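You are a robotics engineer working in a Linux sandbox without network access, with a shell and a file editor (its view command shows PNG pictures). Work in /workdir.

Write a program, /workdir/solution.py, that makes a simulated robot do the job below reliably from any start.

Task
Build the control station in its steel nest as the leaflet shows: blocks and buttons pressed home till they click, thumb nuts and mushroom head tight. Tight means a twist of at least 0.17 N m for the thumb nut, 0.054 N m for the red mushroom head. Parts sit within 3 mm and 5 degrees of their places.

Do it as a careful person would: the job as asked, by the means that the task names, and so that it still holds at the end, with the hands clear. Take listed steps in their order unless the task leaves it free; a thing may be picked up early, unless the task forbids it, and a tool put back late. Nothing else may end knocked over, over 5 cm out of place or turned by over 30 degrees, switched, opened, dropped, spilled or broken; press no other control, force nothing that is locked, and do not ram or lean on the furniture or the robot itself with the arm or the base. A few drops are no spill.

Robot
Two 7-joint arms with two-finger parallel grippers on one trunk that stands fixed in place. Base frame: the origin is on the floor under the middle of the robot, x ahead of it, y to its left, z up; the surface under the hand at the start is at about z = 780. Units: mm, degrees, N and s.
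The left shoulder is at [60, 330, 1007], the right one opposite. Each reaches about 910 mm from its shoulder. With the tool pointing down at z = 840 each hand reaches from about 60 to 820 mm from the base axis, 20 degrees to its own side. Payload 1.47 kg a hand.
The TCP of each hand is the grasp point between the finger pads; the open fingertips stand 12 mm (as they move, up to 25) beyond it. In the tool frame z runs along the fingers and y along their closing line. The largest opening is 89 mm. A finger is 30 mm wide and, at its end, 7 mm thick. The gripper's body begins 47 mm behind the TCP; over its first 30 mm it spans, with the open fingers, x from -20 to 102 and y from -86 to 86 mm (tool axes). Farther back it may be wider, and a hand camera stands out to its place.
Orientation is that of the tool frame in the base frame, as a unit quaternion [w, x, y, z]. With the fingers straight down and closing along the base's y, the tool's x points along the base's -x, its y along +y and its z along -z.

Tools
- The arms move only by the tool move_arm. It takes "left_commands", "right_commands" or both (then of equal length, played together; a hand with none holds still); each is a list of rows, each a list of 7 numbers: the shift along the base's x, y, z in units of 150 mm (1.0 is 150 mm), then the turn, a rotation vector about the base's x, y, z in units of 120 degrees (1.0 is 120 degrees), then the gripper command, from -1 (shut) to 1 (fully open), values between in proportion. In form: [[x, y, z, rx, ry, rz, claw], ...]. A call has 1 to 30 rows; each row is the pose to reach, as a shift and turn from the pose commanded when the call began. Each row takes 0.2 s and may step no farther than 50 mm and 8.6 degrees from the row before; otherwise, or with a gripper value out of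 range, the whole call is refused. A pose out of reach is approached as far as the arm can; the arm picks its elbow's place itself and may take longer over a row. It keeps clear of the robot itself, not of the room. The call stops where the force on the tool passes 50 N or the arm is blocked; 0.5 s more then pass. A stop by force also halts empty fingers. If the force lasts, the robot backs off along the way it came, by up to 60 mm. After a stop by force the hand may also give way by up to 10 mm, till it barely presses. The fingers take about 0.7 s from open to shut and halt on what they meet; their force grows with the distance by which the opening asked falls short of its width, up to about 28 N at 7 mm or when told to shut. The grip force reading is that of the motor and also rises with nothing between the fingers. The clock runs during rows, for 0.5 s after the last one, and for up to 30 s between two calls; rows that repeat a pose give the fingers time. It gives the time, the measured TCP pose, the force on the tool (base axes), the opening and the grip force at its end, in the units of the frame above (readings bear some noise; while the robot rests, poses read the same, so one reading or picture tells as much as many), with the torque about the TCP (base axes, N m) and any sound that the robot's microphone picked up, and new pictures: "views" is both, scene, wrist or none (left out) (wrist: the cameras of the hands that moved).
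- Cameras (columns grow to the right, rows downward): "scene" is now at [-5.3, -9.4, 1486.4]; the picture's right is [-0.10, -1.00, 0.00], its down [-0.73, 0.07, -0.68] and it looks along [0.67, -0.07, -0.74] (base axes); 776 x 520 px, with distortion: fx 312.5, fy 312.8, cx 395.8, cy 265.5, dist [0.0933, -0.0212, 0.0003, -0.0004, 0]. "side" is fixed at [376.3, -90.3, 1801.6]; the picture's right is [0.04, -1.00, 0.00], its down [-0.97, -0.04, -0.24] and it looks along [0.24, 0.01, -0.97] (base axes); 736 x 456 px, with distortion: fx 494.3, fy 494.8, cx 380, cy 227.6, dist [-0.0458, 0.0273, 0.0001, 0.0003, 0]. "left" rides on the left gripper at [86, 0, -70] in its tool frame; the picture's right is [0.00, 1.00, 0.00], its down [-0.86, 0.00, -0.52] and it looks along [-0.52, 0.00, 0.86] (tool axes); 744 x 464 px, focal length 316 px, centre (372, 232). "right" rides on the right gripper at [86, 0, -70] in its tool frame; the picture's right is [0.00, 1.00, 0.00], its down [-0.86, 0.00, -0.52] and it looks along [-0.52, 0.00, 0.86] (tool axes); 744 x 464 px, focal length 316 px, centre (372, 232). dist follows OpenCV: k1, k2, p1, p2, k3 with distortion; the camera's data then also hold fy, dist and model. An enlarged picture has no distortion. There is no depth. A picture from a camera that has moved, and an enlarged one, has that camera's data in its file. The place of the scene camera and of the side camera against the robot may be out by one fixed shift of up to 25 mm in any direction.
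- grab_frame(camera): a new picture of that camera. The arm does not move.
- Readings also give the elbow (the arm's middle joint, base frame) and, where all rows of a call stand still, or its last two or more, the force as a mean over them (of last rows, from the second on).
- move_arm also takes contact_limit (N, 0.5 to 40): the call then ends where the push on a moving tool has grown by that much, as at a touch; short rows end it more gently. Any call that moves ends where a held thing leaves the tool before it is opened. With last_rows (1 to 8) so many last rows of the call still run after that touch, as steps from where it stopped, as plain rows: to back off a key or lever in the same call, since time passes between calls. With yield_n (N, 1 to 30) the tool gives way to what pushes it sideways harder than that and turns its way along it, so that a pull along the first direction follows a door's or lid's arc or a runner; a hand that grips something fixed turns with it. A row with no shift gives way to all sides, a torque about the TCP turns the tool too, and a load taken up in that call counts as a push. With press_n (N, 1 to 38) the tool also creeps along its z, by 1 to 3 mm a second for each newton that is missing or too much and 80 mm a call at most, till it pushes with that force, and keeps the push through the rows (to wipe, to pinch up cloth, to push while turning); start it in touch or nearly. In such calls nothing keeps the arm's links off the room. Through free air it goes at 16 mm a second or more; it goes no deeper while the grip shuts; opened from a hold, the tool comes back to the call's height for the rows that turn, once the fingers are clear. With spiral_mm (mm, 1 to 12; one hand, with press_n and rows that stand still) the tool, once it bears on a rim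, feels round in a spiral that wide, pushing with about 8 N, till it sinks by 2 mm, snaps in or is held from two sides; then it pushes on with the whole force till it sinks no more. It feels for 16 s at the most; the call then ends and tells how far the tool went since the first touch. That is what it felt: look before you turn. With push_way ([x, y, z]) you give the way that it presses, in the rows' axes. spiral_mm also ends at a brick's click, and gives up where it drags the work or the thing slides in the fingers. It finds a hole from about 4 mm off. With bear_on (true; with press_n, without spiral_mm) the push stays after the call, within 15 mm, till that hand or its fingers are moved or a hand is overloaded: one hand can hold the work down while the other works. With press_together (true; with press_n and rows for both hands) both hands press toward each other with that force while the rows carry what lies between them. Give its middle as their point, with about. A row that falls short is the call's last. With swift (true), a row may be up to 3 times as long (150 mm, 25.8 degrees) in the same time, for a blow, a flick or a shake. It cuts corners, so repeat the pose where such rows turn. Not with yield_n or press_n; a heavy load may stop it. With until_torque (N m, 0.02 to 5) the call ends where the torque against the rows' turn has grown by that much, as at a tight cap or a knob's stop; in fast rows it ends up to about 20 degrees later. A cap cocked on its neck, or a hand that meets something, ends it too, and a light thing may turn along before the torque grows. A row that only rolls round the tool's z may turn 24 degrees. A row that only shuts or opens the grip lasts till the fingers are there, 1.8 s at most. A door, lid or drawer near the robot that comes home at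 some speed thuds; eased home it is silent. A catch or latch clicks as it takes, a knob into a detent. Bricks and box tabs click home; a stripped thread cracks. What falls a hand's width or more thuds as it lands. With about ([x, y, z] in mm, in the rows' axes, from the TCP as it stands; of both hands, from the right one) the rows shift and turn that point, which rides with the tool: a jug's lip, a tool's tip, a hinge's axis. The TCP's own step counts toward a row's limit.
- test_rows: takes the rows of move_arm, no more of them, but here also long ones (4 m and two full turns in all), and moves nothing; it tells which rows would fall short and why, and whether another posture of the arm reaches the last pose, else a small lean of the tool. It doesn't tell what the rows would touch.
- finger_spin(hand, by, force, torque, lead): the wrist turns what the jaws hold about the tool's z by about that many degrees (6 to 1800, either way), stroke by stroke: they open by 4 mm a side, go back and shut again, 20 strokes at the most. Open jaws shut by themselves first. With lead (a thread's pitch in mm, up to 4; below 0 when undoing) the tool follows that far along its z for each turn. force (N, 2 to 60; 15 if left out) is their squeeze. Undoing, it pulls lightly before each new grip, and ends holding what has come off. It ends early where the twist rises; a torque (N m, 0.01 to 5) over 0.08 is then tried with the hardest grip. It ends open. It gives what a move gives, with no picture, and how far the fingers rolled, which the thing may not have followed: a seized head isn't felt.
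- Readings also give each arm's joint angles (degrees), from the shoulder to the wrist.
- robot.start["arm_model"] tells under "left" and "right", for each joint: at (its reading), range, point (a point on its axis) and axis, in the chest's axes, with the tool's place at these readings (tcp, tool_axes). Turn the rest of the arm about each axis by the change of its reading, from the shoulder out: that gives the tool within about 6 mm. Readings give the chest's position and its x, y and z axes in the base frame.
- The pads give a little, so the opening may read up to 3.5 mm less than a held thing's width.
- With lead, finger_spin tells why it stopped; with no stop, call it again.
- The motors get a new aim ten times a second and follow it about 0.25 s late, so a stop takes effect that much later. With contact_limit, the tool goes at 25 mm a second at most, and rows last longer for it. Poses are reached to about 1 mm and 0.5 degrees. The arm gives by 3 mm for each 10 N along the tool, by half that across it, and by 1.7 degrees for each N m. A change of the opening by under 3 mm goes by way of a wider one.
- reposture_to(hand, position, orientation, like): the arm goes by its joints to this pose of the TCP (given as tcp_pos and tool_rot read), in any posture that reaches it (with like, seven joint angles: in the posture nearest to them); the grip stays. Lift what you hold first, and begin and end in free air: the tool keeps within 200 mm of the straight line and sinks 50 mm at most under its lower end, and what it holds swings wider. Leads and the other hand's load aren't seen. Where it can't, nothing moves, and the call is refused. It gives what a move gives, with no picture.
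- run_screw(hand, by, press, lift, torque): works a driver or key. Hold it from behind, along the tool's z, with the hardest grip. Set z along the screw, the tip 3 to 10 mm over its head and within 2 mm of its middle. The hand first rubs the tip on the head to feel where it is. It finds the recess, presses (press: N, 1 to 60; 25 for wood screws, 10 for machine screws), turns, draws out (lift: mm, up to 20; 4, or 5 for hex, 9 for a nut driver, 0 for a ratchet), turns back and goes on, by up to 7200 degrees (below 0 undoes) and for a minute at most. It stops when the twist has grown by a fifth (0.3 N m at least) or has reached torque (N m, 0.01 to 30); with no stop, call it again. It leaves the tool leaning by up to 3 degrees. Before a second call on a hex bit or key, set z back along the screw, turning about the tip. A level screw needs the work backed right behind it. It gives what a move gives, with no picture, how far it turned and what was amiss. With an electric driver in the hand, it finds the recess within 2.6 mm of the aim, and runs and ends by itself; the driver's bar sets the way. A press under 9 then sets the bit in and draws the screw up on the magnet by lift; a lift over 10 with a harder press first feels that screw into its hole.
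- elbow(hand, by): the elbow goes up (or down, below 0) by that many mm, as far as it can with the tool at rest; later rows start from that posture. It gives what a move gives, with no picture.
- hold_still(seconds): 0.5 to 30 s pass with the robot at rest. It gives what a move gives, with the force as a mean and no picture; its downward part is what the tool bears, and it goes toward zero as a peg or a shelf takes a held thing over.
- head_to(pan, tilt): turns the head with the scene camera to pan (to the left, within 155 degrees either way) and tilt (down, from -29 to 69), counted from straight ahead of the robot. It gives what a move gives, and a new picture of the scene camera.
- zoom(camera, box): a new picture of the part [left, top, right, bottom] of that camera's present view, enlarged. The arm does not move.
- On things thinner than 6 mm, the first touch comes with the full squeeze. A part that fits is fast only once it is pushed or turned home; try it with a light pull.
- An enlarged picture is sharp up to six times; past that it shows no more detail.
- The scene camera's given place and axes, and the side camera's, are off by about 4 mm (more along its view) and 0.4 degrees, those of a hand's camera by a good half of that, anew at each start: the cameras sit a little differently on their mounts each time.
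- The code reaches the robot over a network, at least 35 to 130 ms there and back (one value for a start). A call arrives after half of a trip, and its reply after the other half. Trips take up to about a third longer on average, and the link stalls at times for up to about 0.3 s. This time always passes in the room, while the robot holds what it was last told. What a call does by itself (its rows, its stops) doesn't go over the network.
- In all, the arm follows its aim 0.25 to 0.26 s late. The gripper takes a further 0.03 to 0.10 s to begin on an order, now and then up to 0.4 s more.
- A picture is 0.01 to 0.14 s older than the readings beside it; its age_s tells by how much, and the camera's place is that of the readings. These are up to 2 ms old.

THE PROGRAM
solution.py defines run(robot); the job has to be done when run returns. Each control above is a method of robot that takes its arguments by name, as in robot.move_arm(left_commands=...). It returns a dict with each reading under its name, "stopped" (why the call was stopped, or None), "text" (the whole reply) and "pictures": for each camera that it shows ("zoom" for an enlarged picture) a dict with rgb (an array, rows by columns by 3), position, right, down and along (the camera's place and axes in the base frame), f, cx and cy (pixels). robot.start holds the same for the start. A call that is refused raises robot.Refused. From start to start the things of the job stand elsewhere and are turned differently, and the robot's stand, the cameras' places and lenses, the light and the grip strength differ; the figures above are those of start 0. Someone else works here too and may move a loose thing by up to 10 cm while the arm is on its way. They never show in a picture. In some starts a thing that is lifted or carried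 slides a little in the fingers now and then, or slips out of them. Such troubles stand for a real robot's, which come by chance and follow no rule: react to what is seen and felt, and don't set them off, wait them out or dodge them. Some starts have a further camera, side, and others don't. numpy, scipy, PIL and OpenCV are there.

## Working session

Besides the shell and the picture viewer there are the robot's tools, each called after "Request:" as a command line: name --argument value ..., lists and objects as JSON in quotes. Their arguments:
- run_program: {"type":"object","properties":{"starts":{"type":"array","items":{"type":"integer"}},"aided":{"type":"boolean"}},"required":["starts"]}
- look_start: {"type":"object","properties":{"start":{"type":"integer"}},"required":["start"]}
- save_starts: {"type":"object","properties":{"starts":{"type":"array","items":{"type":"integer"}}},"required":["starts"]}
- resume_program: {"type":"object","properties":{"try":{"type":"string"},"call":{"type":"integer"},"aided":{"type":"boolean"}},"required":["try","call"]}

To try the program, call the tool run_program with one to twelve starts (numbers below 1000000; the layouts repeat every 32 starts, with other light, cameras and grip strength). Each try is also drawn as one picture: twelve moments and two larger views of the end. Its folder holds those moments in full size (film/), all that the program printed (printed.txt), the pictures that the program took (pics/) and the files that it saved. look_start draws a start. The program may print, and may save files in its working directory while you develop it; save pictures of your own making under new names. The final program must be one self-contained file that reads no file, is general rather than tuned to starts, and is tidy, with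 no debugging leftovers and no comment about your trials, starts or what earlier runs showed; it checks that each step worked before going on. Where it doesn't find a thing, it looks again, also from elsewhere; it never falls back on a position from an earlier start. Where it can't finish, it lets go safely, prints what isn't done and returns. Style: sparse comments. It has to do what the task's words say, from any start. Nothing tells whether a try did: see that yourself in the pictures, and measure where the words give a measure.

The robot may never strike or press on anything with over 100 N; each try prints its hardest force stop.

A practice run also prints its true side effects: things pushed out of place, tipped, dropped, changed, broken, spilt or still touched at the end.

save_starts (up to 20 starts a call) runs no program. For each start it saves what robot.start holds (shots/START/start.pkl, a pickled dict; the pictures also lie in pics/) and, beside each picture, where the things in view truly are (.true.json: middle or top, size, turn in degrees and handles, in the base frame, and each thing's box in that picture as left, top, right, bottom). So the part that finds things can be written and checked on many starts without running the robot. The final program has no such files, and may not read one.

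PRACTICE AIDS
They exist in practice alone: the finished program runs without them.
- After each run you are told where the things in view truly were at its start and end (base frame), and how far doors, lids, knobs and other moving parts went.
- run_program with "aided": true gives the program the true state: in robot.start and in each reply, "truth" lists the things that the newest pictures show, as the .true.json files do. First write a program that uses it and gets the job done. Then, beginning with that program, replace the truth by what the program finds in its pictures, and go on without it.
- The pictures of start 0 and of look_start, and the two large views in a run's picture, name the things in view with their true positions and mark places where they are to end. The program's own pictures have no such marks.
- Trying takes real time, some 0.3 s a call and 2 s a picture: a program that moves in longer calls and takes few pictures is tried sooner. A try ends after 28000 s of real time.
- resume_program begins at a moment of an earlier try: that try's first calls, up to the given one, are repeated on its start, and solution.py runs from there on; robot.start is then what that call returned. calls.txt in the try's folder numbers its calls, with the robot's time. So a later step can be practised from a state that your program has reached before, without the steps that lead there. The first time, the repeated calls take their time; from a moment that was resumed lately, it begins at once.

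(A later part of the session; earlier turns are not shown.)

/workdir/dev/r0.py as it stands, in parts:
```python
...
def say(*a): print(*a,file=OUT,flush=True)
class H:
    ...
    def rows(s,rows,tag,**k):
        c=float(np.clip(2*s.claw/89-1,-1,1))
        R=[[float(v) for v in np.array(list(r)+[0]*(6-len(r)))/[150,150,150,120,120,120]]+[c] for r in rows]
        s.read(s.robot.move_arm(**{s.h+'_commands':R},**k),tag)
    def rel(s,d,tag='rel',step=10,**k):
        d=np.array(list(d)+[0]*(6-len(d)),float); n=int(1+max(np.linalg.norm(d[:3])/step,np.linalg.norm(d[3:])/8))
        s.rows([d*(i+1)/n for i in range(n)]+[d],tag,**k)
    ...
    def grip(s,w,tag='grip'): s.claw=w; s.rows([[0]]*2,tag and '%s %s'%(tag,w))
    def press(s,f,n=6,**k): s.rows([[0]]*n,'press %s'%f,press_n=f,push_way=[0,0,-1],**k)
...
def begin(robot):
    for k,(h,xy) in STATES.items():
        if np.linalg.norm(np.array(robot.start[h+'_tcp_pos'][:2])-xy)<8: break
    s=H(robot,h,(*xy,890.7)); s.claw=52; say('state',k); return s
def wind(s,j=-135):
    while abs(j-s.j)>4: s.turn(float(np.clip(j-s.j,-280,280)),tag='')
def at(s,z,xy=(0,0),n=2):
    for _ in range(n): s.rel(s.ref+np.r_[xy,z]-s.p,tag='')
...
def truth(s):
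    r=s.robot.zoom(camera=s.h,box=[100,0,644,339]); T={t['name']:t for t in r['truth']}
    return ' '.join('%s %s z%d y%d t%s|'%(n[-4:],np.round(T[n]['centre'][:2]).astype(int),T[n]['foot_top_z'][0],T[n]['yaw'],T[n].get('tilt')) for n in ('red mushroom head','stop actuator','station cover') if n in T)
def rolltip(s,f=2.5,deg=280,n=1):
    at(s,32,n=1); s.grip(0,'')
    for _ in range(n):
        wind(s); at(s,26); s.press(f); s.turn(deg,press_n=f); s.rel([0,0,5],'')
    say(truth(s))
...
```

```bash
cd /workdir; for r in 021 025 026 027 028; do echo == $r; cut -c1-140 runs/${r}_start4/log.txt | sed -n '10,66p'; done
```

```text
== 021
down 0.0 0.6 10.8 F 0.4 -0.4 -1.0 T 0.0 -0.03 -0.03 w 39.6 j 3.5
down -0.1 0.4 9.5 F 0.3 0.0 0.4 T -0.02 0.02 0.0 w 39.6 j 3.5
down -0.1 0.4 9.5 F 0.7 0.2 -0.2 T 0.01 0.01 0.0 w 39.6 j 3.5
down -0.1 0.4 9.5 F 0.2 -0.1 0.2 T -0.01 -0.01 0.0 w 39.6 j 3.5
down -0.1 0.5 9.5 F 0.6 -0.3 -0.5 T -0.02 0.01 0.03 w 39.6 j 3.5
down -0.1 0.4 9.5 F 0.1 -0.6 -0.3 T 0.02 -0.03 0.0 w 39.6 j 3.5
down -0.2 0.1 8.8 F 0.7 -0.2 -0.6 T 0.0 -0.04 0.02 w 39.6 j 3.5
down -0.2 0.2 8.8 F -0.1 0.2 0.4 T -0.02 0.0 0.0 w 39.6 j 3.5
down -0.2 0.2 8.8 F 1.0 -0.1 0.1 T 0.0 -0.01 0.0 w 39.6 j 3.5
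down 0.2 0.4 8.0 F -0.2 -0.4 -0.1 T -0.01 -0.04 0.0 w 39.6 j 3.6 heard: pop
   TRUE over [443  27] z820 y-81 t0 | ator [449 -14] z833 y-50 t1 | head [450 -15] z868 y120 t1 |
still 0.2 0.4 8.0 F -0.4 0.3 0.4 T -0.02 -0.02 -0.01 w 39.6 j 3.6
still 0.2 0.4 8.0 F -0.4 -0.8 0.4 T 0.03 -0.03 0.02 w 39.6 j 3.6
still 0.2 0.4 8.0 F 0.5 0.1 0.6 T -0.01 0.01 0.03 w 39.6 j 3.6
press 3 0.6 0.5 7.6 F -0.5 0.1 2.6 T -0.05 0.01 0.01 w 39.6 j 3.6
   TRUE over [443  27] z820 y-81 t0 | ator [450 -14] z833 y-50 t1 | head [450 -14] z868 y120 t1 |
up 0.6 0.5 7.6 F -0.5 0.1 1.9 T -0.05 -0.02 -0.01 w 39.6 j 3.6
up 0.6 0.5 7.6 F -0.7 -0.4 2.8 T -0.05 0.0 0.0 w 39.6 j 3.6
up 0.6 0.5 7.9 F 0.0 0.0 1.4 T -0.01 0.0 -0.02 w 39.6 j 3.6
up 0.6 0.4 8.0 F -0.2 -0.7 0.4 T -0.02 0.02 -0.03 w 39.6 j 3.5
up 0.6 0.5 8.0 F -0.5 0.2 0.2 T 0.0 0.01 0.0 w 39.6 j 3.5
up 0.4 0.2 8.9 F -0.1 -0.3 -1.0 T 0.0 0.03 0.03 w 39.6 j 3.5
up 0.4 0.2 8.9 F -0.1 0.6 -0.4 T -0.01 -0.02 -0.01 w 39.6 j 3.5
up 0.2 0.3 9.8 F -0.1 -0.1 -0.1 T 0.03 -0.01 0.04 w 39.6 j 3.5
up 0.3 0.2 10.7 F 0.9 0.9 -0.9 T -0.02 -0.01 -0.02 w 39.6 j 3.4
up 0.3 0.2 10.6 F -0.2 0.1 -0.2 T -0.02 0.02 -0.03 w 39.6 j 3.4
   TRUE over [443  27] z820 y-81 t0 | ator [450 -14] z836 y-50 t1 | head [450 -15] z871 y120 t1 |
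press 3 0.4 0.6 7.4 F -0.3 -0.7 3.9 T -0.06 0.04 0.0 w 39.6 j 3.6
press 6 0.6 0.9 6.5 F 0.2 -1.3 6.6 T -0.11 -0.07 0.0 w 39.6 j 3.9
   TRUE over [443  27] z820 y-81 t0 | ator [450 -14] z832 y-50 t1 | head [451 -14] z867 y120 t1 |
== 025
   TRUE over [443  27] z820 y-81 t0 | ator [450 -15] z832 y-50 t0 | head [450 -15] z868 y120 t0 |
rel 0.5 0.7 12.1 F 0.5 -0.7 -0.1 T -0.02 -0.02 -0.02 w 39.5 j 3.5
   TRUE over [443  27] z820 y-81 t0 | ator [449 -15] z832 y-50 t0 | head [450 -15] z872 y120 t1 |
grip 43.5 0.0 0.2 10.3 F 0.8 -0.1 0.2 T -0.01 -0.02 -0.05 w 43.0 j 3.5
   TRUE over [443  27] z820 y-81 t0 | ator [449 -15] z832 y-50 t0 | head [449 -15] z868 y119 t0 |
to -0.1 -0.5 27.9 F 0.4 0.4 -0.7 T 0.0 0.02 -0.01 w 0.1 j 3.0
turn -140 0.0 -0.4 28.0 F 0.3 0.8 0.7 T 0.01 0.01 0.01 w 0.1 j -135.7
press 3 0.2 0.0 23.5 F -0.5 -1.1 3.6 T 0.0 0.05 0.02 w 0.1 j -135.5
turn 140 0.2 -0.8 23.1 F -0.4 0.2 3.3 T -0.02 0.0 0.01 w 0.1 j 2.8
turn 140 -0.2 -0.4 22.6 F -1.3 -0.8 3.3 T -0.04 0.0 -0.02 w 0.1 j 141.1
press 1 -0.3 -0.5 22.7 F 1.5 0.2 1.0 T 0.02 -0.02 0.01 w 0.1 j 140.7
   TRUE over [443  27] z820 y-81 t0 | ator [450 -15] z832 y-50 t0 | head [450 -15] z867 y-148 t0 |
press 3 -0.1 -0.1 22.9 F -0.8 -0.4 3.6 T -0.01 -0.01 0.03 w 0.1 j -136.3
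turn 140 0.0 -0.6 22.3 F 0.3 0.0 3.3 T 0.04 -0.03 0.0 w 0.1 j 1.9
turn 140 -0.1 0.2 21.8 F -0.9 -1.2 3.1 T -0.04 0.01 0.05 w 0.1 j 140.2
press 1 -0.3 0.1 21.9 F 0.1 -0.9 1.0 T -0.02 0.02 0.01 w 0.1 j 140.1
   TRUE over [443  26] z820 y-81 t0 | ator [450 -15] z832 y-50 t0 | head [450 -15] z866 y-46 t0 |
press 6 0.7 1.1 21.6 F 0.4 -1.4 5.9 T -0.01 0.06 0.02 w 0.1 j -136.4 heard: pop
turn 140 0.7 -0.3 20.9 F -0.6 -3.4 5.0 T -0.08 0.08 0.0 w 0.1 j 1.5
turn 140 0.3 0.1 20.4 F -0.3 -0.9 5.9 T -0.09 0.01 0.03 w 0.1 j 140.6
press 1 -1.0 0.0 21.1 F 0.4 0.4 1.3 T -0.02 -0.02 0.01 w 0.1 j 140.5
   TRUE over [443  27] z820 y-81 t0 | ator [449 -14] z832 y-52 t0 | head [449 -14] z865 y40 t0 |
press 6 0.7 0.0 20.4 F -2.0 -1.5 6.0 T -0.03 0.1 -0.04 w 0.1 j -136.7
turn 140 0.4 -0.1 20.1 F -1.8 -0.8 6.3 T -0.11 0.07 -0.02 w 0.1 j 1.8
turn 140 0.5 0.2 19.8 F -2.0 -0.4 6.1 T -0.07 0.03 -0.02 w 0.1 j 141.0
press 1 0.3 0.0 20.0 F 1.0 -0.3 1.0 T 0.0 -0.01 0.05 w 0.1 j 140.7
   TRUE over [443  27] z820 y-81 t0 | ator [450 -14] z832 y-52 t0 | head [450 -14] z864 y133 t0 |
press 10 0.0 0.2 19.8 F -4.1 -2.9 10.6 T -0.14 0.25 -0.04 w 0.1 j -136.5
turn 140 0.8 1.2 19.2 F -1.9 0.5 9.0 T -0.08 0.11 0.0 w 0.1 j 1.4
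turn 140 0.9 0.0 19.0 F -2.7 -2.5 11.2 T -0.21 0.12 0.04 w 0.1 j 140.1
press 1 0.0 0.0 19.0 F 0.7 0.0 0.4 T 0.02 -0.02 0.01 w 0.1 j 139.9
   TRUE over [443  27] z820 y-81 t0 | ator [450 -14] z832 y-52 t0 | head [450 -14] z863 y-143 t0 |
== 026
press 2.5 0.5 -0.4 21.9 F -1.1 0.0 2.7 T 0.01 0.04 -0.01 w 0.1 j -134.8
turn 280 0.1 -0.6 21.1 F -0.8 0.5 2.6 T 0.0 0.06 0.01 w 0.1 j 142.0
   TRUE over [443  27] z820 y-81 t0 | ator [450 -15] z832 y-50 t0 | head [450 -15] z865 y137 t0 |
press 2.5 1.0 1.0 21.1 F -0.9 -1.0 2.7 T 0.0 0.05 0.0 w 0.1 j -134.6
turn 280 0.1 0.8 20.3 F -0.8 -0.3 0.3 T -0.01 0.04 0.02 w 0.1 j 142.4 heard: pop
   TRUE over [443  27] z820 y-81 t0 | ator [450 -14] z832 y-54 t0 | head [450 -14] z864 y-93 t0 |
== 027
press 5 0.2 0.4 22.7 F -0.6 -0.9 5.8 T -0.04 0.07 -0.04 w 0.1 j -135.2
press 6 0.2 0.4 22.7 F -1.5 -2.3 5.8 T -0.02 0.1 -0.03 w 0.1 j -135.2
press 8 0.2 0.4 22.7 F -1.7 -2.2 8.0 T -0.05 0.13 0.01 w 0.1 j -135.2
press 10 1.0 1.1 22.1 F -2.2 -0.7 9.4 T -0.01 0.2 0.01 w 0.1 j -135.3 heard: pop
press 1 0.7 1.0 22.2 F 0.0 -1.3 2.6 T -0.03 0.04 0.0 w 0.1 j -135.2
   TRUE over [443  27] z820 y-81 t0 | ator [450 -14] z832 y-50 t0 | head [450 -14] z867 y-132 t0 |
to 0.4 -0.5 5.1 F 0.6 0.0 -0.2 T 0.01 -0.02 -0.01 w 50.7 j -0.8
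grip 0 0.3 -0.4 5.3 F 0.3 -0.1 1.3 T -0.02 0.02 0.02 w 40.1 j -0.8
rel 0.7 -0.7 18.6 F 0.2 -0.1 -0.2 T -0.05 0.01 0.02 w 40.1 j -1.1
   TRUE over [443  27] z820 y-81 t0 | ator [451 -15] z845 y-50 t0 | head [451 -15] z880 y-131 t0 |
press 3 0.0 -0.2 7.7 F 0.3 0.3 -0.1 T 0.02 0.0 0.02 w 40.1 j -0.8
press 3 0.2 0.2 6.2 F -0.8 -0.5 2.3 T -0.01 0.02 0.0 w 40.1 j -0.7
press 4.5 0.0 0.1 5.2 F -0.5 -1.1 3.7 T -0.04 0.02 0.03 w 40.1 j -0.6
press 6 0.1 0.3 5.2 F -1.3 -0.5 5.7 T -0.06 0.07 0.0 w 40.1 j -0.6
press 9 0.2 0.4 5.1 F -2.1 -1.0 9.9 T 0.0 0.03 0.01 w 40.1 j -0.8
press 1 0.3 -0.5 5.4 F -0.8 0.0 0.2 T 0.03 0.02 0.02 w 40.1 j -0.8
   TRUE over [443  27] z820 y-81 t0 | ator [451 -15] z832 y-50 t1 | head [451 -15] z867 y-131 t1 |
rel 0.4 -0.4 24.9 F 0.7 -0.4 0.1 T -0.03 -0.02 0.0 w 40.1 j -1.2
   TRUE over [443  27] z820 y-81 t0 | ator [451 -15] z852 y-50 t1 | head [451 -15] z886 y-131 t1 |
press 3 0.5 0.0 14.3 F 0.5 0.5 -0.5 T 0.02 -0.02 0.02 w 40.1 j -0.9
press 3 0.3 0.4 6.3 F -1.5 0.2 3.2 T -0.03 0.03 0.0 w 40.1 j -0.7
press 4.5 0.3 0.3 5.0 F -1.2 0.3 3.6 T 0.07 0.03 -0.02 w 40.1 j -0.8
press 6 0.3 0.6 5.0 F -0.4 -1.2 5.8 T -0.03 0.04 0.02 w 40.1 j -0.6
press 9 0.4 0.7 4.9 F -2.5 -1.1 8.9 T 0.01 0.08 0.01 w 40.1 j -0.7
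press 1 0.4 -0.5 5.4 F -0.2 0.2 0.1 T -0.01 -0.04 -0.01 w 40.1 j -0.7
   TRUE over [443  27] z820 y-81 t0 | ator [451 -15] z832 y-50 t1 | head [451 -15] z867 y-131 t1 |
grip 50 0.4 -0.4 5.4 F 0.5 -0.3 -0.7 T -0.02 0.0 -0.01 w 50.2 j -0.7
   TRUE over [443  27] z820 y-81 t0 | ator [451 -15] z832 y-50 t0 | head [451 -15] z867 y-131 t0 |
== 028
turn 70 -0.2 0.2 6.4 F 0.1 -0.2 -0.1 T 0.0 -0.05 0.03 w 39.8 j 71.9
turn 70 0.2 0.0 6.3 F -0.5 -0.2 -0.2 T -0.03 0.01 0.03 w 39.8 j 140.9
   TRUE over [443  26] z820 y-81 t0 | ator [450 -15] z832 y-50 t0 | head [450 -15] z866 y-59 t0 |
to -0.5 0.5 6.0 F -0.8 0.2 0.4 T 0.0 0.05 -0.01 w 50.1 j -130.9
grip 37 -0.5 0.4 6.1 F 0.3 -0.3 0.1 T 0.01 0.03 -0.01 w 39.8 j -130.9
turn 70 0.0 0.6 6.0 F 0.2 0.2 -0.1 T 0.0 -0.02 0.02 w 39.8 j -62.0 heard: pop
   TRUE over [443  27] z820 y-81 t0 | ator [449 -15] z832 y-87 t0 | head [449 -15] z866 y-129 t0 |
to -0.7 0.7 5.3 F 0.1 -1.3 0.3 T 0.02 0.01 0.0 w 50.2 j -133.5
grip 0 -0.7 0.6 5.4 F 0.1 -0.3 0.4 T 0.01 0.03 0.0 w 40.0 j -133.5
press 12 0.6 1.3 5.4 F -3.2 -2.1 12.1 T -0.12 0.1 -0.01 w 40.0 j -133.2
turn 280 1.1 1.1 3.7 F -0.8 -1.4 10.2 T -0.04 -0.06 0.0 w 40.0 j 142.6
press 1 -0.8 0.7 3.8 F 0.5 1.1 0.4 T 0.03 -0.05 0.05 w 40.0 j 142.4
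   TRUE over [443  27] z820 y-81 t0 | ator [449 -14] z832 y-88 t0 | head [449 -14] z865 y-49 t0 |
to -0.5 -0.6 4.1 F -0.2 -0.6 0.2 T -0.02 -0.02 -0.02 w 49.8 j -131.2
grip 0 -0.4 -0.3 4.3 F -0.6 -0.2 2.2 T -0.01 0.01 0.02 w 39.8 j -131.1
press 12 0.5 0.5 4.1 F -1.4 -2.3 12.3 T -0.11 0.03 -0.01 w 39.8 j -130.8
turn 280 0.7 1.0 1.6 F -2.2 -2.1 12.3 T -0.08 -0.01 0.0 w 39.8 j 144.5
press 1 -0.2 -0.1 2.0 F 0.9 1.0 1.2 T 0.02 -0.03 0.03 w 39.8 j 144.5
   TRUE over [443  27] z820 y-81 t0 | ator [449 -15] z832 y-91 t0 | head [449 -15] z864 y32 t0 |
to -0.1 0.2 1.6 F 0.1 -0.2 -0.3 T -0.03 0.01 -0.05 w 50.1 j -130.3
grip 0 0.3 0.3 1.8 F 0.3 -0.4 0.7 T -0.01 0.02 0.01 w 39.6 j -130.3
press 12 1.4 1.5 1.5 F -1.2 -1.8 11.3 T -0.07 0.11 0.02 w 39.6 j -130.1
turn 280 1.4 2.4 -0.3 F -3.1 1.1 9.4 T 0.01 0.02 -0.01 w 39.6 j 145.2
press 1 0.1 0.4 0.0 F 0.2 -0.2 0.5 T 0.01 -0.02 0.0 w 39.6 j 145.2
   TRUE over [443  27] z820 y-81 t0 | ator [449 -15] z832 y-92 t0 | head [449 -15] z863 y112 t0 |
to 0.1 0.1 -0.3 F -0.3 0.4 -0.4 T 0.0 -0.01 0.0 w 50.0 j -129.5
grip 0 0.1 0.2 -0.2 F 0.0 -0.5 0.7 T -0.02 -0.01 -0.01 w 39.8 j -129.5
press 12 1.5 1.4 -0.4 F -2.8 -1.2 11.6 T -0.04 0.07 -0.02 w 39.3 j -129.3
turn 280 1.0 1.8 -2.5 F -4.1 -0.8 11.9 T -0.06 0.07 0.02 w 39.3 j 145.4
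press 1 0.1 0.3 -2.1 F 0.0 0.6 0.8 T 0.02 0.01 -0.01 w 39.3 j 145.4
   TRUE over [443  27] z820 y-81 t0 | ator [450 -15] z832 y-93 t0 | head [450 -15] z862 y-170 t0 |
to -0.2 0.4 0.4 F -0.3 -0.3 -0.6 T 0.02 -0.01 0.01 w 50.6 j -130.4
grip 0 -0.2 0.7 0.9 F 0.0 0.6 2.3 T 0.04 -0.02 -0.02 w 40.1 j -129.9
press 12 0.4 1.0 0.8 F -1.1 -1.7 11.1 T -0.03 0.04 -0.03 w 40.1 j -129.9
turn 280 0.6 1.2 -1.6 F -2.5 -1.3 11.3 T -0.06 0.07 0.04 w 39.7 j 145.3
press 1 -0.5 0.1 -1.0 F -0.7 -1.0 0.2 T -0.02 -0.03 -0.04 w 39.7 j 145.3
   TRUE over [443  27] z820 y-81 t0 | ator [450 -15] z832 y-94 t0 | head [450 -15] z861 y-90 t0 |
to -0.4 0.5 0.2 F 0.3 -0.1 1.0 T 0.0 -0.03 0.0 w 49.7 j -129.6
grip 0 -0.3 0.5 0.3 F -0.4 -0.4 -0.3 T 0.01 -0.02 0.02 w 39.5 j -129.6
press 12 0.8 1.4 0.0 F -4.4 -3.5 12.2 T -0.14 0.06 -0.01 w 39.5 j -129.2
turn 280 0.7 1.3 -2.2 F -0.1 0.3 0.0 T 0.01 -0.02 -0.01 w 39.5 j 83.0 stopped in row 11 (right hand): the torque grew by the amount asked; t
press 1 0.7 1.3 -2.2 F -0.5 0.0 0.2 T 0.02 -0.01 -0.02 w 39.5 j 83.0
   TRUE over [443  27] z820 y-81 t0 | ator [450 -14] z832 y-119 t0 | head [450 -14] z860 y57 t0 |
grip 0 0.2 1.4 -3.3 F 0.6 -0.1 0.2 T -0.03 -0.03 0.01 w 39.5 j -131.2
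press 3 0.3 1.5 -3.3 F -2.1 -1.6 4.0 T -0.05 0.02 -0.04 w 39.5 j -131.1
press 6 0.4 1.5 -3.3 F -2.4 -1.7 5.7 T -0.06 0.05 0.0 w 39.5 j -131.1
press 10 0.9 1.8 -3.4 F -3.4 -3.0 10.6 T -0.05 0.1 -0.02 w 39.5 j -131.0
press 15 1.4 1.8 -4.2 F -3.6 -4.9 15.2 T -0.13 0.05 0.0 w 39.5 j -130.8
press 20 2.5 2.2 -9.5 F -5.3 -3.5 20.5 T -0.29 0.06 -0.04 w 39.1 j -130.0
press 1 0.7 1.5 -9.1 F 0.0 -1.3 0.5 T -0.03 -0.04 0.0 w 39.1 j -130.5
rel 0.3 1.2 -5.4 F -0.1 0.3 0.3 T 0.0 0.02 0.03 w 39.1 j -130.8
   TRUE over [443  27] z820 y-81 t0 | ator [449 -14] z836 y-116 t1 | head [449 -14] z864 y59 t1 |
rel 0.9 1.6 -8.4 F -0.9 -0.3 3.1 T 0.01 0.0 -0.01 w 39.1 j -130.7
grip 50 0.8 1.6 -9.4 F 0.1 0.4 -0.4 T 0.0 -0.01 0.03 w 50.5 j -130.6
   TRUE over [443  27] z820 y-81 t0 | ator [449 -14] z833 y-116 t0 | head [449 -14] z862 y60 t0 |
```

```bash
cd /workdir; grep -n -B3 -A1 "snap" runs/033_start11/log.txt | grep -v "went\|moved" | cut -c1-150 | tail -22
cat > /tmp/x.py <<'EOF'
def run(robot):
    s=begin(robot); rolltip(s,2,n=2)
    if s.pops: return
    u=np.array([np.cos(np.radians(66)),np.sin(np.radians(66)),0])
    at(s,35,n=1); wind(s,0); at(s,35,(u*45)[:2],n=1); at(s,5,(u*45)[:2])
    for f in (1,1,1,1,1.5,2,2.5,3,3.5,4,5,6,7,8,10,12,15):
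        s.rows([[0]]*6,'side %s'%f,press_n=f,push_way=list(-u))
        if s.pops: break
    say(truth(s))
    s.rel(u*10); s.rel([0,0,30]); at(s,30)
    say(truth(s))
    for f in (3,8,14,20,26,34,38):
        s.press(f,8)
        if s.snaps: break
    say(truth(s)); s.press(1); s.rel([0,0,20]); say(truth(s))
EOF
cat dev/r0.py /tmp/x.py > solution.py
```

```text
152:[ 250 c154]    > move_arm ['heard: snap']
153-[ 250 c154]   press 15 [-0.1  0.1  1.5] -> [0.3 0.4 0.5] F [-2.5 -4.8 15.2] w 20.0
--
174-[ 280 c176]   settle 3 [ 0.2 -0.8  0.2] [-0.  -0.1  0.2]
175-[ 282 c177]   press 3 [ 0.2 -0.8 10.2] -> [ 0.3 -0.1  1.9] F [-0.2  0.1 -0.2] w 19.9
176:[ 284 c178]    > move_arm ['heard: snap']
177-[ 284 c178]   press 15 [ 0.3 -0.1  1.9] -> [ 0.6 -0.2  0.3] F [-6.5  3.1 15.6] w 19.9
--
415-[ 764 c475]   settle 3 [-0.2  0.3  0.1] [0.1 0.1 0. ]
416-[ 766 c476]   press 3 [-0.3  0.4 13.1] -> [-0.6 -0.1  5.2] F [ 0.5 -0.2 -0.1] w 28.8
417:[ 768 c477]    > move_arm ['heard: snap']
418-[ 768 c477]   press 14 [-0.6 -0.1  5.2] -> [0.3 0.9 0.3] F [-3.1 -4.9 12.6] w 28.8
--
436-[ 799 c497]   settle 3 [-0.5  0.1  0.5] [ 0.1  0.1 -0.2]
437-[ 800 c498]   press 3 [-0.6  0.1 13.5] -> [-0.  -0.1  5.4] F [ 1.   0.  -0.1] w 28.8
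438:[ 803 c499]    > move_arm ['heard: snap']
439-[ 803 c499]   press 14 [-0.  -0.1  5.4] -> [ 0.2 -0.2  0.5] F [-4.9  3.4 13.4] w 28.8
--
459-[ 835 c521]   settle 3 [ 0.8  0.6 -0. ] [ 0.1  0.1 -0.1]
460-[ 837 c522]   press 3 [ 0.7  0.6 13. ] -> [0.6 0.8 4.2] F [-0.3  0.2 -0.3] w 28.5
461:[ 839 c523]    > move_arm ['heard: snap']
462-[ 839 c523]   press 14 [0.6 0.8 4.2] -> [0.  0.8 0.6] F [-4.  -4.1 12.4] w 28.5
```

Request:
resume_program --try "033_start11" --call 550 --aided true

```text
start 11: the program ran to its end; ended at 939 s after 44 calls; force stops 0; side effects: none; picture: runs/036_start11/film.png
truly, at the start (base frame, mm): steel nest middle [434.0, 127.0, 789.0], turned 66.0 degrees; station box middle [490.0, 415.0, 817.0], turned -90.0 degrees; cable gland middle [653.0, 407.0, 794.0], turned 2.0 degrees; cable gland middle [743.0, 40.0, 790.0], turned 38.0 degrees; station cover middle [580.0, 415.0, 795.0], turned -90.0 degrees; green contact block middle [509.0, -109.0, 801.0], turned 161.0 degrees; blue lamp block middle [640.0, -90.0, 801.0], turned -68.0 degrees; red contact block middle [659.0, 96.0, 797.0], turned -144.0 degrees; thumb nut middle [601.0, 221.0, 788.0], turned 60.0 degrees; thumb nut middle [648.0, 152.0, 788.0], turned 124.0 degrees; green run button middle [558.0, -240.0, 797.0], turned 0.0 degrees; blue pilot lens middle [662.0, 36.0, 794.0], turned 76.0 degrees; stop actuator middle [585.0, 59.0, 799.0], turned 76.0 degrees; red mushroom head middle [465.0, -185.0, 795.0], turned 117.0 degrees; button tray middle [558.0, -155.0, 787.0], turned -90.0 degrees; orange wooden block middle [478.0, -375.0, 802.0], turned -8.0 degrees
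truly, at the end (base frame, mm): steel nest middle [434.0, 127.0, 789.0], turned 66.0 degrees; station box middle [435.0, 127.0, 823.0], turned 66.0 degrees; cable gland middle [476.0, 223.0, 810.0], turned 66.0 degrees; cable gland middle [393.0, 32.0, 810.0], turned -114.0 degrees; station cover middle [436.0, 128.0, 831.0], turned 66.0 degrees; thumb nut middle [467.0, 201.0, 850.0], turned 28.0 degrees; thumb nut middle [403.0, 54.0, 850.0], turned 82.0 degrees; green run button middle [418.0, 90.0, 845.0], turned 37.0 degrees; blue pilot lens middle [436.0, 128.0, 847.0], turned 21.0 degrees; stop actuator middle [453.0, 166.0, 851.0], turned 97.0 degrees; red mushroom head middle [453.0, 166.0, 877.0], turned 109.0 degrees; housing tray middle [558.0, 415.0, 787.0], turned -90.0 degrees; target sheet middle [774.0, 166.0, 780.0]; button tray middle [558.0, -155.0, 787.0], turned -90.0 degrees; blue wooden block middle [816.0, 329.0, 937.0], turned -1.0 degrees; red wooden block middle [816.0, 329.0, 902.0], turned -6.0 degrees
```

```bash
cd /workdir; cat runs/$(ls runs | tail -1)/log.txt | cut -c1-160
```

```text
start 1.8 1.5 59.3 F 0.6 0.5 -0.1 T -0.02 -0.05 -0.01 w 51.7 j 9.2 2.94 times; it has an f, cx and cy of its own
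state 11
press 2 0.5 0.2 23.7 F 0.4 -0.7 2.8 T -0.04 0.01 0.02 w 0.2 j -134.2
turn 280 0.7 0.3 22.7 F 0.0 0.6 2.5 T -0.05 0.03 0.0 w 0.2 j 127.9
press 2 -0.3 0.5 22.8 F -0.5 -0.2 3.1 T -0.07 0.03 -0.04 w 0.2 j -133.8
turn 280 0.1 -0.1 22.0 F 0.3 -1.0 0.4 T 0.03 -0.04 0.02 w 0.2 j 128.5
head [452 165] z866 y109 t0| ator [452 165] z832 y96 t0| over [435 127] z820 y66 t0|
side 1 17.5 39.0 4.1 F -0.6 -0.2 -0.4 T -0.01 0.0 -0.01 w 0.2 j 1.3
side 1 15.9 36.7 4.3 F -0.2 -0.6 0.3 T 0.05 0.01 0.0 w 0.2 j 1.4
side 1 15.6 34.5 4.7 F -0.1 -0.8 0.2 T 0.02 0.01 0.0 w 0.2 j 1.3
side 1 14.6 32.5 4.3 F -0.8 0.6 -0.6 T -0.01 0.0 0.0 w 0.2 j 1.4 heard: pop
head [452 165] z866 y109 t0| ator [452 165] z832 y96 t0| over [435 127] z820 y66 t0|
rel 19.0 40.9 4.1 F -0.2 0.0 0.8 T -0.02 0.01 0.0 w 0.2 j 1.2
rel 18.4 42.7 35.4 F 0.0 -0.3 -0.6 T 0.03 0.03 0.04 w 0.2 j 0.8
head [452 165] z866 y109 t0| ator [452 165] z832 y96 t0| over [435 127] z820 y66 t0|
press 3 1.0 0.6 21.9 F -0.4 -1.7 3.2 T -0.08 0.01 0.0 w 0.2 j 0.7
press 8 1.5 0.8 21.8 F -1.3 -1.0 8.4 T -0.13 0.07 -0.02 w 0.2 j 0.6
press 14 1.3 1.4 21.6 F -0.9 -1.6 14.0 T -0.21 0.13 0.0 w 0.2 j 0.7
press 20 1.9 2.2 21.7 F -4.0 -4.1 20.6 T -0.28 0.19 -0.01 w 0.2 j 0.7
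press 26 2.0 2.5 21.6 F -3.8 -4.7 25.3 T -0.37 0.21 -0.02 w 0.2 j 0.8
press 34 2.5 3.1 21.6 F -5.5 -8.6 35.7 T -0.6 0.38 0.01 w 0.2 j 0.8
press 38 2.7 3.2 21.6 F -6.9 -9.8 38.4 T -0.6 0.4 0.06 w 0.2 j 0.8
head [454 167] z866 y109 t0| ator [454 167] z831 y97 t1| over [436 128] z820 y66 t0|
press 1 1.3 0.3 22.1 F 0.4 0.9 1.2 T 0.03 -0.02 0.0 w 0.2 j 0.6
rel 1.2 1.9 41.0 F 0.3 0.1 0.4 T -0.02 -0.02 -0.01 w 0.2 j 0.4
head [453 166] z866 y109 t0| ator [453 166] z832 y97 t0| over [436 128] z820 y66 t0|
```

```bash
cd /workdir; cat > /tmp/x.py <<'EOF'
def run(robot):
    s=begin(robot); rolltip(s,2,n=1)
    s.grip(52,''); wind(s,0); at(s,6); s.grip(0); s.rel([0.7,0.7,0]); s.rel([-1.4,-1.4,0]); at(s,6)
    say(truth(s))
    for lift in (5,14):
        at(s,6+lift); say(truth(s)); at(s,9)
        for f in (3,3,8,12,16):
            s.press(f,8)
            if s.snaps: break
        say(truth(s))
        if s.snaps: break
        s.press(1); s.grip(52); at(s,32,n=1); s.grip(0,''); at(s,27); say(truth(s))
        for f in (3,8,14,20,26,34):
            s.press(f,8)
            if s.snaps: break
        say(truth(s)); s.press(1); s.rel([0,0,10]); say(truth(s))
        if s.snaps: return
        s.grip(52,''); at(s,6); s.grip(0)
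    s.press(1); s.grip(52); s.rel([0,0,20]); say(truth(s))
EOF
cat dev/r0.py /tmp/x.py > solution.py
```

```text
(no output)
```

Request:
resume_program --try "033_start11" --call 550 --aided true

```text
start 11: the program ran to its end; ended at 994 s after 89 calls; force stops 0; side effects: none; picture: runs/037_start11/film.png
truly, at the start (base frame, mm): steel nest middle [434.0, 127.0, 789.0], turned 66.0 degrees; station box middle [490.0, 415.0, 817.0], turned -90.0 degrees; cable gland middle [653.0, 407.0, 794.0], turned 2.0 degrees; cable gland middle [743.0, 40.0, 790.0], turned 38.0 degrees; station cover middle [580.0, 415.0, 795.0], turned -90.0 degrees; green contact block middle [509.0, -109.0, 801.0], turned 161.0 degrees; blue lamp block middle [640.0, -90.0, 801.0], turned -68.0 degrees; red contact block middle [659.0, 96.0, 797.0], turned -144.0 degrees; thumb nut middle [601.0, 221.0, 788.0], turned 60.0 degrees; thumb nut middle [648.0, 152.0, 788.0], turned 124.0 degrees; green run button middle [558.0, -240.0, 797.0], turned 0.0 degrees; blue pilot lens middle [662.0, 36.0, 794.0], turned 76.0 degrees; stop actuator middle [585.0, 59.0, 799.0], turned 76.0 degrees; red mushroom head middle [465.0, -185.0, 795.0], turned 117.0 degrees; button tray middle [558.0, -155.0, 787.0], turned -90.0 degrees; orange wooden block middle [478.0, -375.0, 802.0], turned -8.0 degrees
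truly, at the end (base frame, mm): steel nest middle [434.0, 127.0, 789.0], turned 66.0 degrees; station box middle [435.0, 127.0, 823.0], turned 66.0 degrees; cable gland middle [477.0, 223.0, 810.0], turned 66.0 degrees; cable gland middle [393.0, 32.0, 810.0], turned -114.0 degrees; station cover middle [436.0, 128.0, 831.0], turned 66.0 degrees; thumb nut middle [467.0, 201.0, 850.0], turned 28.0 degrees; thumb nut middle [403.0, 54.0, 850.0], turned 82.0 degrees; green run button middle [419.0, 90.0, 845.0], turned 37.0 degrees; blue pilot lens middle [436.0, 128.0, 847.0], turned 21.0 degrees; stop actuator middle [452.0, 166.0, 851.0], turned 97.0 degrees; red mushroom head middle [452.0, 166.0, 878.0], turned -54.0 degrees; housing tray middle [558.0, 415.0, 787.0], turned -90.0 degrees; target sheet middle [774.0, 166.0, 780.0]; button tray middle [558.0, -155.0, 787.0], turned -90.0 degrees; red wooden block middle [816.0, 329.0, 902.0], turned -6.0 degrees; blue wooden block middle [816.0, 329.0, 937.0], turned -1.0 degrees
```

```bash
cd /workdir; cat runs/$(ls runs | tail -1)/log.txt | cut -c1-160
```

```text
start 1.8 1.5 59.3 F 0.6 0.5 -0.1 T -0.02 -0.05 -0.01 w 51.7 j 9.2 2.94 times; it has an f, cx and cy of its own
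state 11
press 2 0.6 0.3 23.6 F -0.4 0.1 2.2 T -0.01 -0.01 0.03 w 0.2 j -134.2
turn 280 0.8 -0.2 22.8 F -0.1 0.5 2.1 T -0.02 0.01 0.01 w 0.2 j 127.6
head [452 165] z867 y-55 t0| ator [452 165] z832 y97 t0| over [435 127] z820 y66 t0|
grip 0 0.1 0.9 5.4 F -0.1 0.5 0.3 T 0.04 -0.02 -0.01 w 39.7 j 1.1
rel 0.6 0.7 5.5 F -1.3 0.0 1.0 T 0.03 0.04 0.0 w 39.7 j 0.9
rel 0.4 -0.7 5.5 F 0.9 1.4 0.5 T 0.09 -0.05 0.05 w 39.7 j 1.0 heard: pop
head [452 165] z868 y-55 t1| ator [452 165] z833 y97 t0| over [435 127] z820 y66 t0|
head [452 164] z873 y-55 t1| ator [452 164] z838 y97 t1| over [435 127] z820 y66 t0|
press 3 0.7 0.7 6.3 F -0.7 0.3 2.7 T -0.01 0.07 -0.01 w 39.7 j 0.9
press 3 0.9 0.9 5.3 F -0.2 0.4 2.6 T -0.04 0.03 0.01 w 39.7 j 0.9
press 8 0.9 1.0 5.2 F 0.0 0.8 7.6 T 0.02 0.0 -0.01 w 39.7 j 1.0
press 12 1.1 1.3 5.0 F -2.2 -2.0 12.3 T -0.04 0.06 0.02 w 39.7 j 1.0
press 16 1.5 1.8 4.1 F -1.2 -3.0 15.8 T -0.05 0.04 0.0 w 39.7 j 1.1
head [453 166] z866 y-54 t1| ator [453 166] z832 y97 t1| over [435 127] z820 y66 t0|
press 1 1.0 0.6 4.4 F -0.1 -0.6 0.7 T 0.05 -0.05 0.03 w 39.7 j 0.9
grip 52 1.0 0.6 4.3 F 0.5 1.1 -0.9 T -0.03 -0.04 0.01 w 52.6 j 0.9
head [452 165] z867 y-54 t0| ator [452 165] z832 y97 t0| over [435 127] z820 y66 t0|
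press 3 0.2 0.2 22.4 F -0.3 -1.2 3.3 T -0.07 0.01 -0.03 w 0.0 j 0.7
press 8 0.7 0.7 22.4 F -1.1 -0.8 7.7 T -0.08 0.07 0.0 w 0.0 j 0.6
press 14 0.9 1.3 22.4 F -2.0 -2.6 13.8 T -0.19 0.1 0.02 w 0.0 j 0.7
press 20 1.0 2.1 22.5 F -2.9 -4.6 19.7 T -0.32 0.17 -0.01 w 0.0 j 0.7
press 26 1.0 2.1 22.4 F -3.4 -5.8 26.7 T -0.37 0.26 -0.01 w 0.0 j 0.8
press 34 1.2 2.4 22.4 F -6.1 -8.8 34.5 T -0.53 0.34 0.02 w 0.0 j 0.8
head [454 167] z866 y-54 t0| ator [454 167] z831 y97 t0| over [436 128] z820 y66 t0|
press 1 0.2 0.5 22.4 F 0.3 2.0 2.5 T 0.06 -0.04 -0.01 w 0.0 j 0.6
rel -0.1 0.8 30.6 F 0.5 -0.2 -0.4 T -0.01 0.02 0.01 w 0.0 j 0.5
head [453 166] z867 y-54 t0| ator [453 166] z832 y97 t0| over [436 128] z820 y66 t0|
grip 0 -1.0 0.3 6.1 F 0.1 0.6 -0.7 T -0.02 -0.01 0.0 w 39.5 j 0.9
head [453 166] z880 y-55 t0| ator [453 166] z845 y97 t0| over [436 128] z820 y66 t0|
press 3 0.0 0.5 7.3 F -0.1 -0.2 3.0 T 0.0 0.03 0.04 w 39.5 j 0.8
press 3 0.1 0.5 7.3 F -0.6 -1.8 2.8 T -0.04 0.02 -0.01 w 39.5 j 0.8
press 8 0.0 0.8 5.9 F -1.5 -2.4 7.7 T -0.04 0.01 0.01 w 39.5 j 0.9
press 12 0.3 1.1 5.8 F -1.8 -2.5 12.3 T -0.02 -0.01 0.02 w 39.5 j 0.9
press 16 0.7 1.6 4.5 F -2.3 -3.7 15.3 T -0.03 -0.03 0.0 w 39.5 j 0.9
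head [454 168] z866 y-54 t1| ator [453 167] z831 y97 t1| over [436 128] z820 y66 t0|
press 1 0.1 0.4 4.9 F -0.4 0.5 1.0 T -0.02 -0.01 0.0 w 39.5 j 0.9
grip 52 0.1 0.5 4.9 F -0.2 0.1 -0.5 T 0.02 0.02 0.0 w 52.4 j 0.9
head [452 166] z867 y-54 t0| ator [452 166] z832 y97 t0| over [436 128] z820 y66 t0|
press 3 -0.6 1.2 22.5 F -0.3 -0.8 3.1 T -0.1 0.02 -0.04 w 0.1 j 0.6
press 8 -0.1 1.5 22.5 F -1.3 -0.4 8.0 T -0.14 0.07 0.06 w 0.1 j 0.6
press 14 -0.1 1.7 22.4 F -1.9 -2.9 14.3 T -0.15 0.11 0.04 w 0.1 j 0.6
press 20 0.0 1.9 22.5 F -3.5 -5.5 20.4 T -0.31 0.2 0.01 w 0.1 j 0.7
press 26 0.3 2.2 22.4 F -5.3 -6.9 26.1 T -0.43 0.23 0.0 w 0.1 j 0.7
press 34 0.7 2.4 22.2 F -7.1 -11.3 33.2 T -0.54 0.33 0.07 w 0.1 j 0.7
head [454 168] z866 y-54 t1| ator [453 167] z831 y98 t1| over [436 128] z820 y66 t0|
press 1 -0.5 0.9 22.8 F -0.1 0.7 0.0 T -0.01 0.0 -0.01 w 0.1 j 0.5
rel 0.5 0.8 31.1 F -0.9 -0.4 -0.6 T -0.01 -0.03 0.0 w 0.1 j 0.3
head [453 166] z867 y-54 t0| ator [453 166] z832 y98 t0| over [436 128] z820 y66 t0|
grip 0 0.7 -0.4 6.6 F -0.7 -0.5 0.5 T -0.01 0.01 0.0 w 39.5 j 0.6
press 1 0.8 -0.3 6.5 F -1.2 1.0 2.7 T 0.01 -0.04 0.02 w 39.5 j 0.6
grip 52 0.7 -0.5 6.2 F -0.3 0.1 -0.7 T 0.03 -0.02 0.01 w 52.5 j 0.6
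rel 0.2 0.0 26.1 F -0.6 0.4 -0.1 T -0.01 0.0 0.03 w 52.5 j 0.3
head [452 166] z867 y-54 t0| ator [452 166] z832 y97 t0| over [436 128] z820 y66 t0|
```

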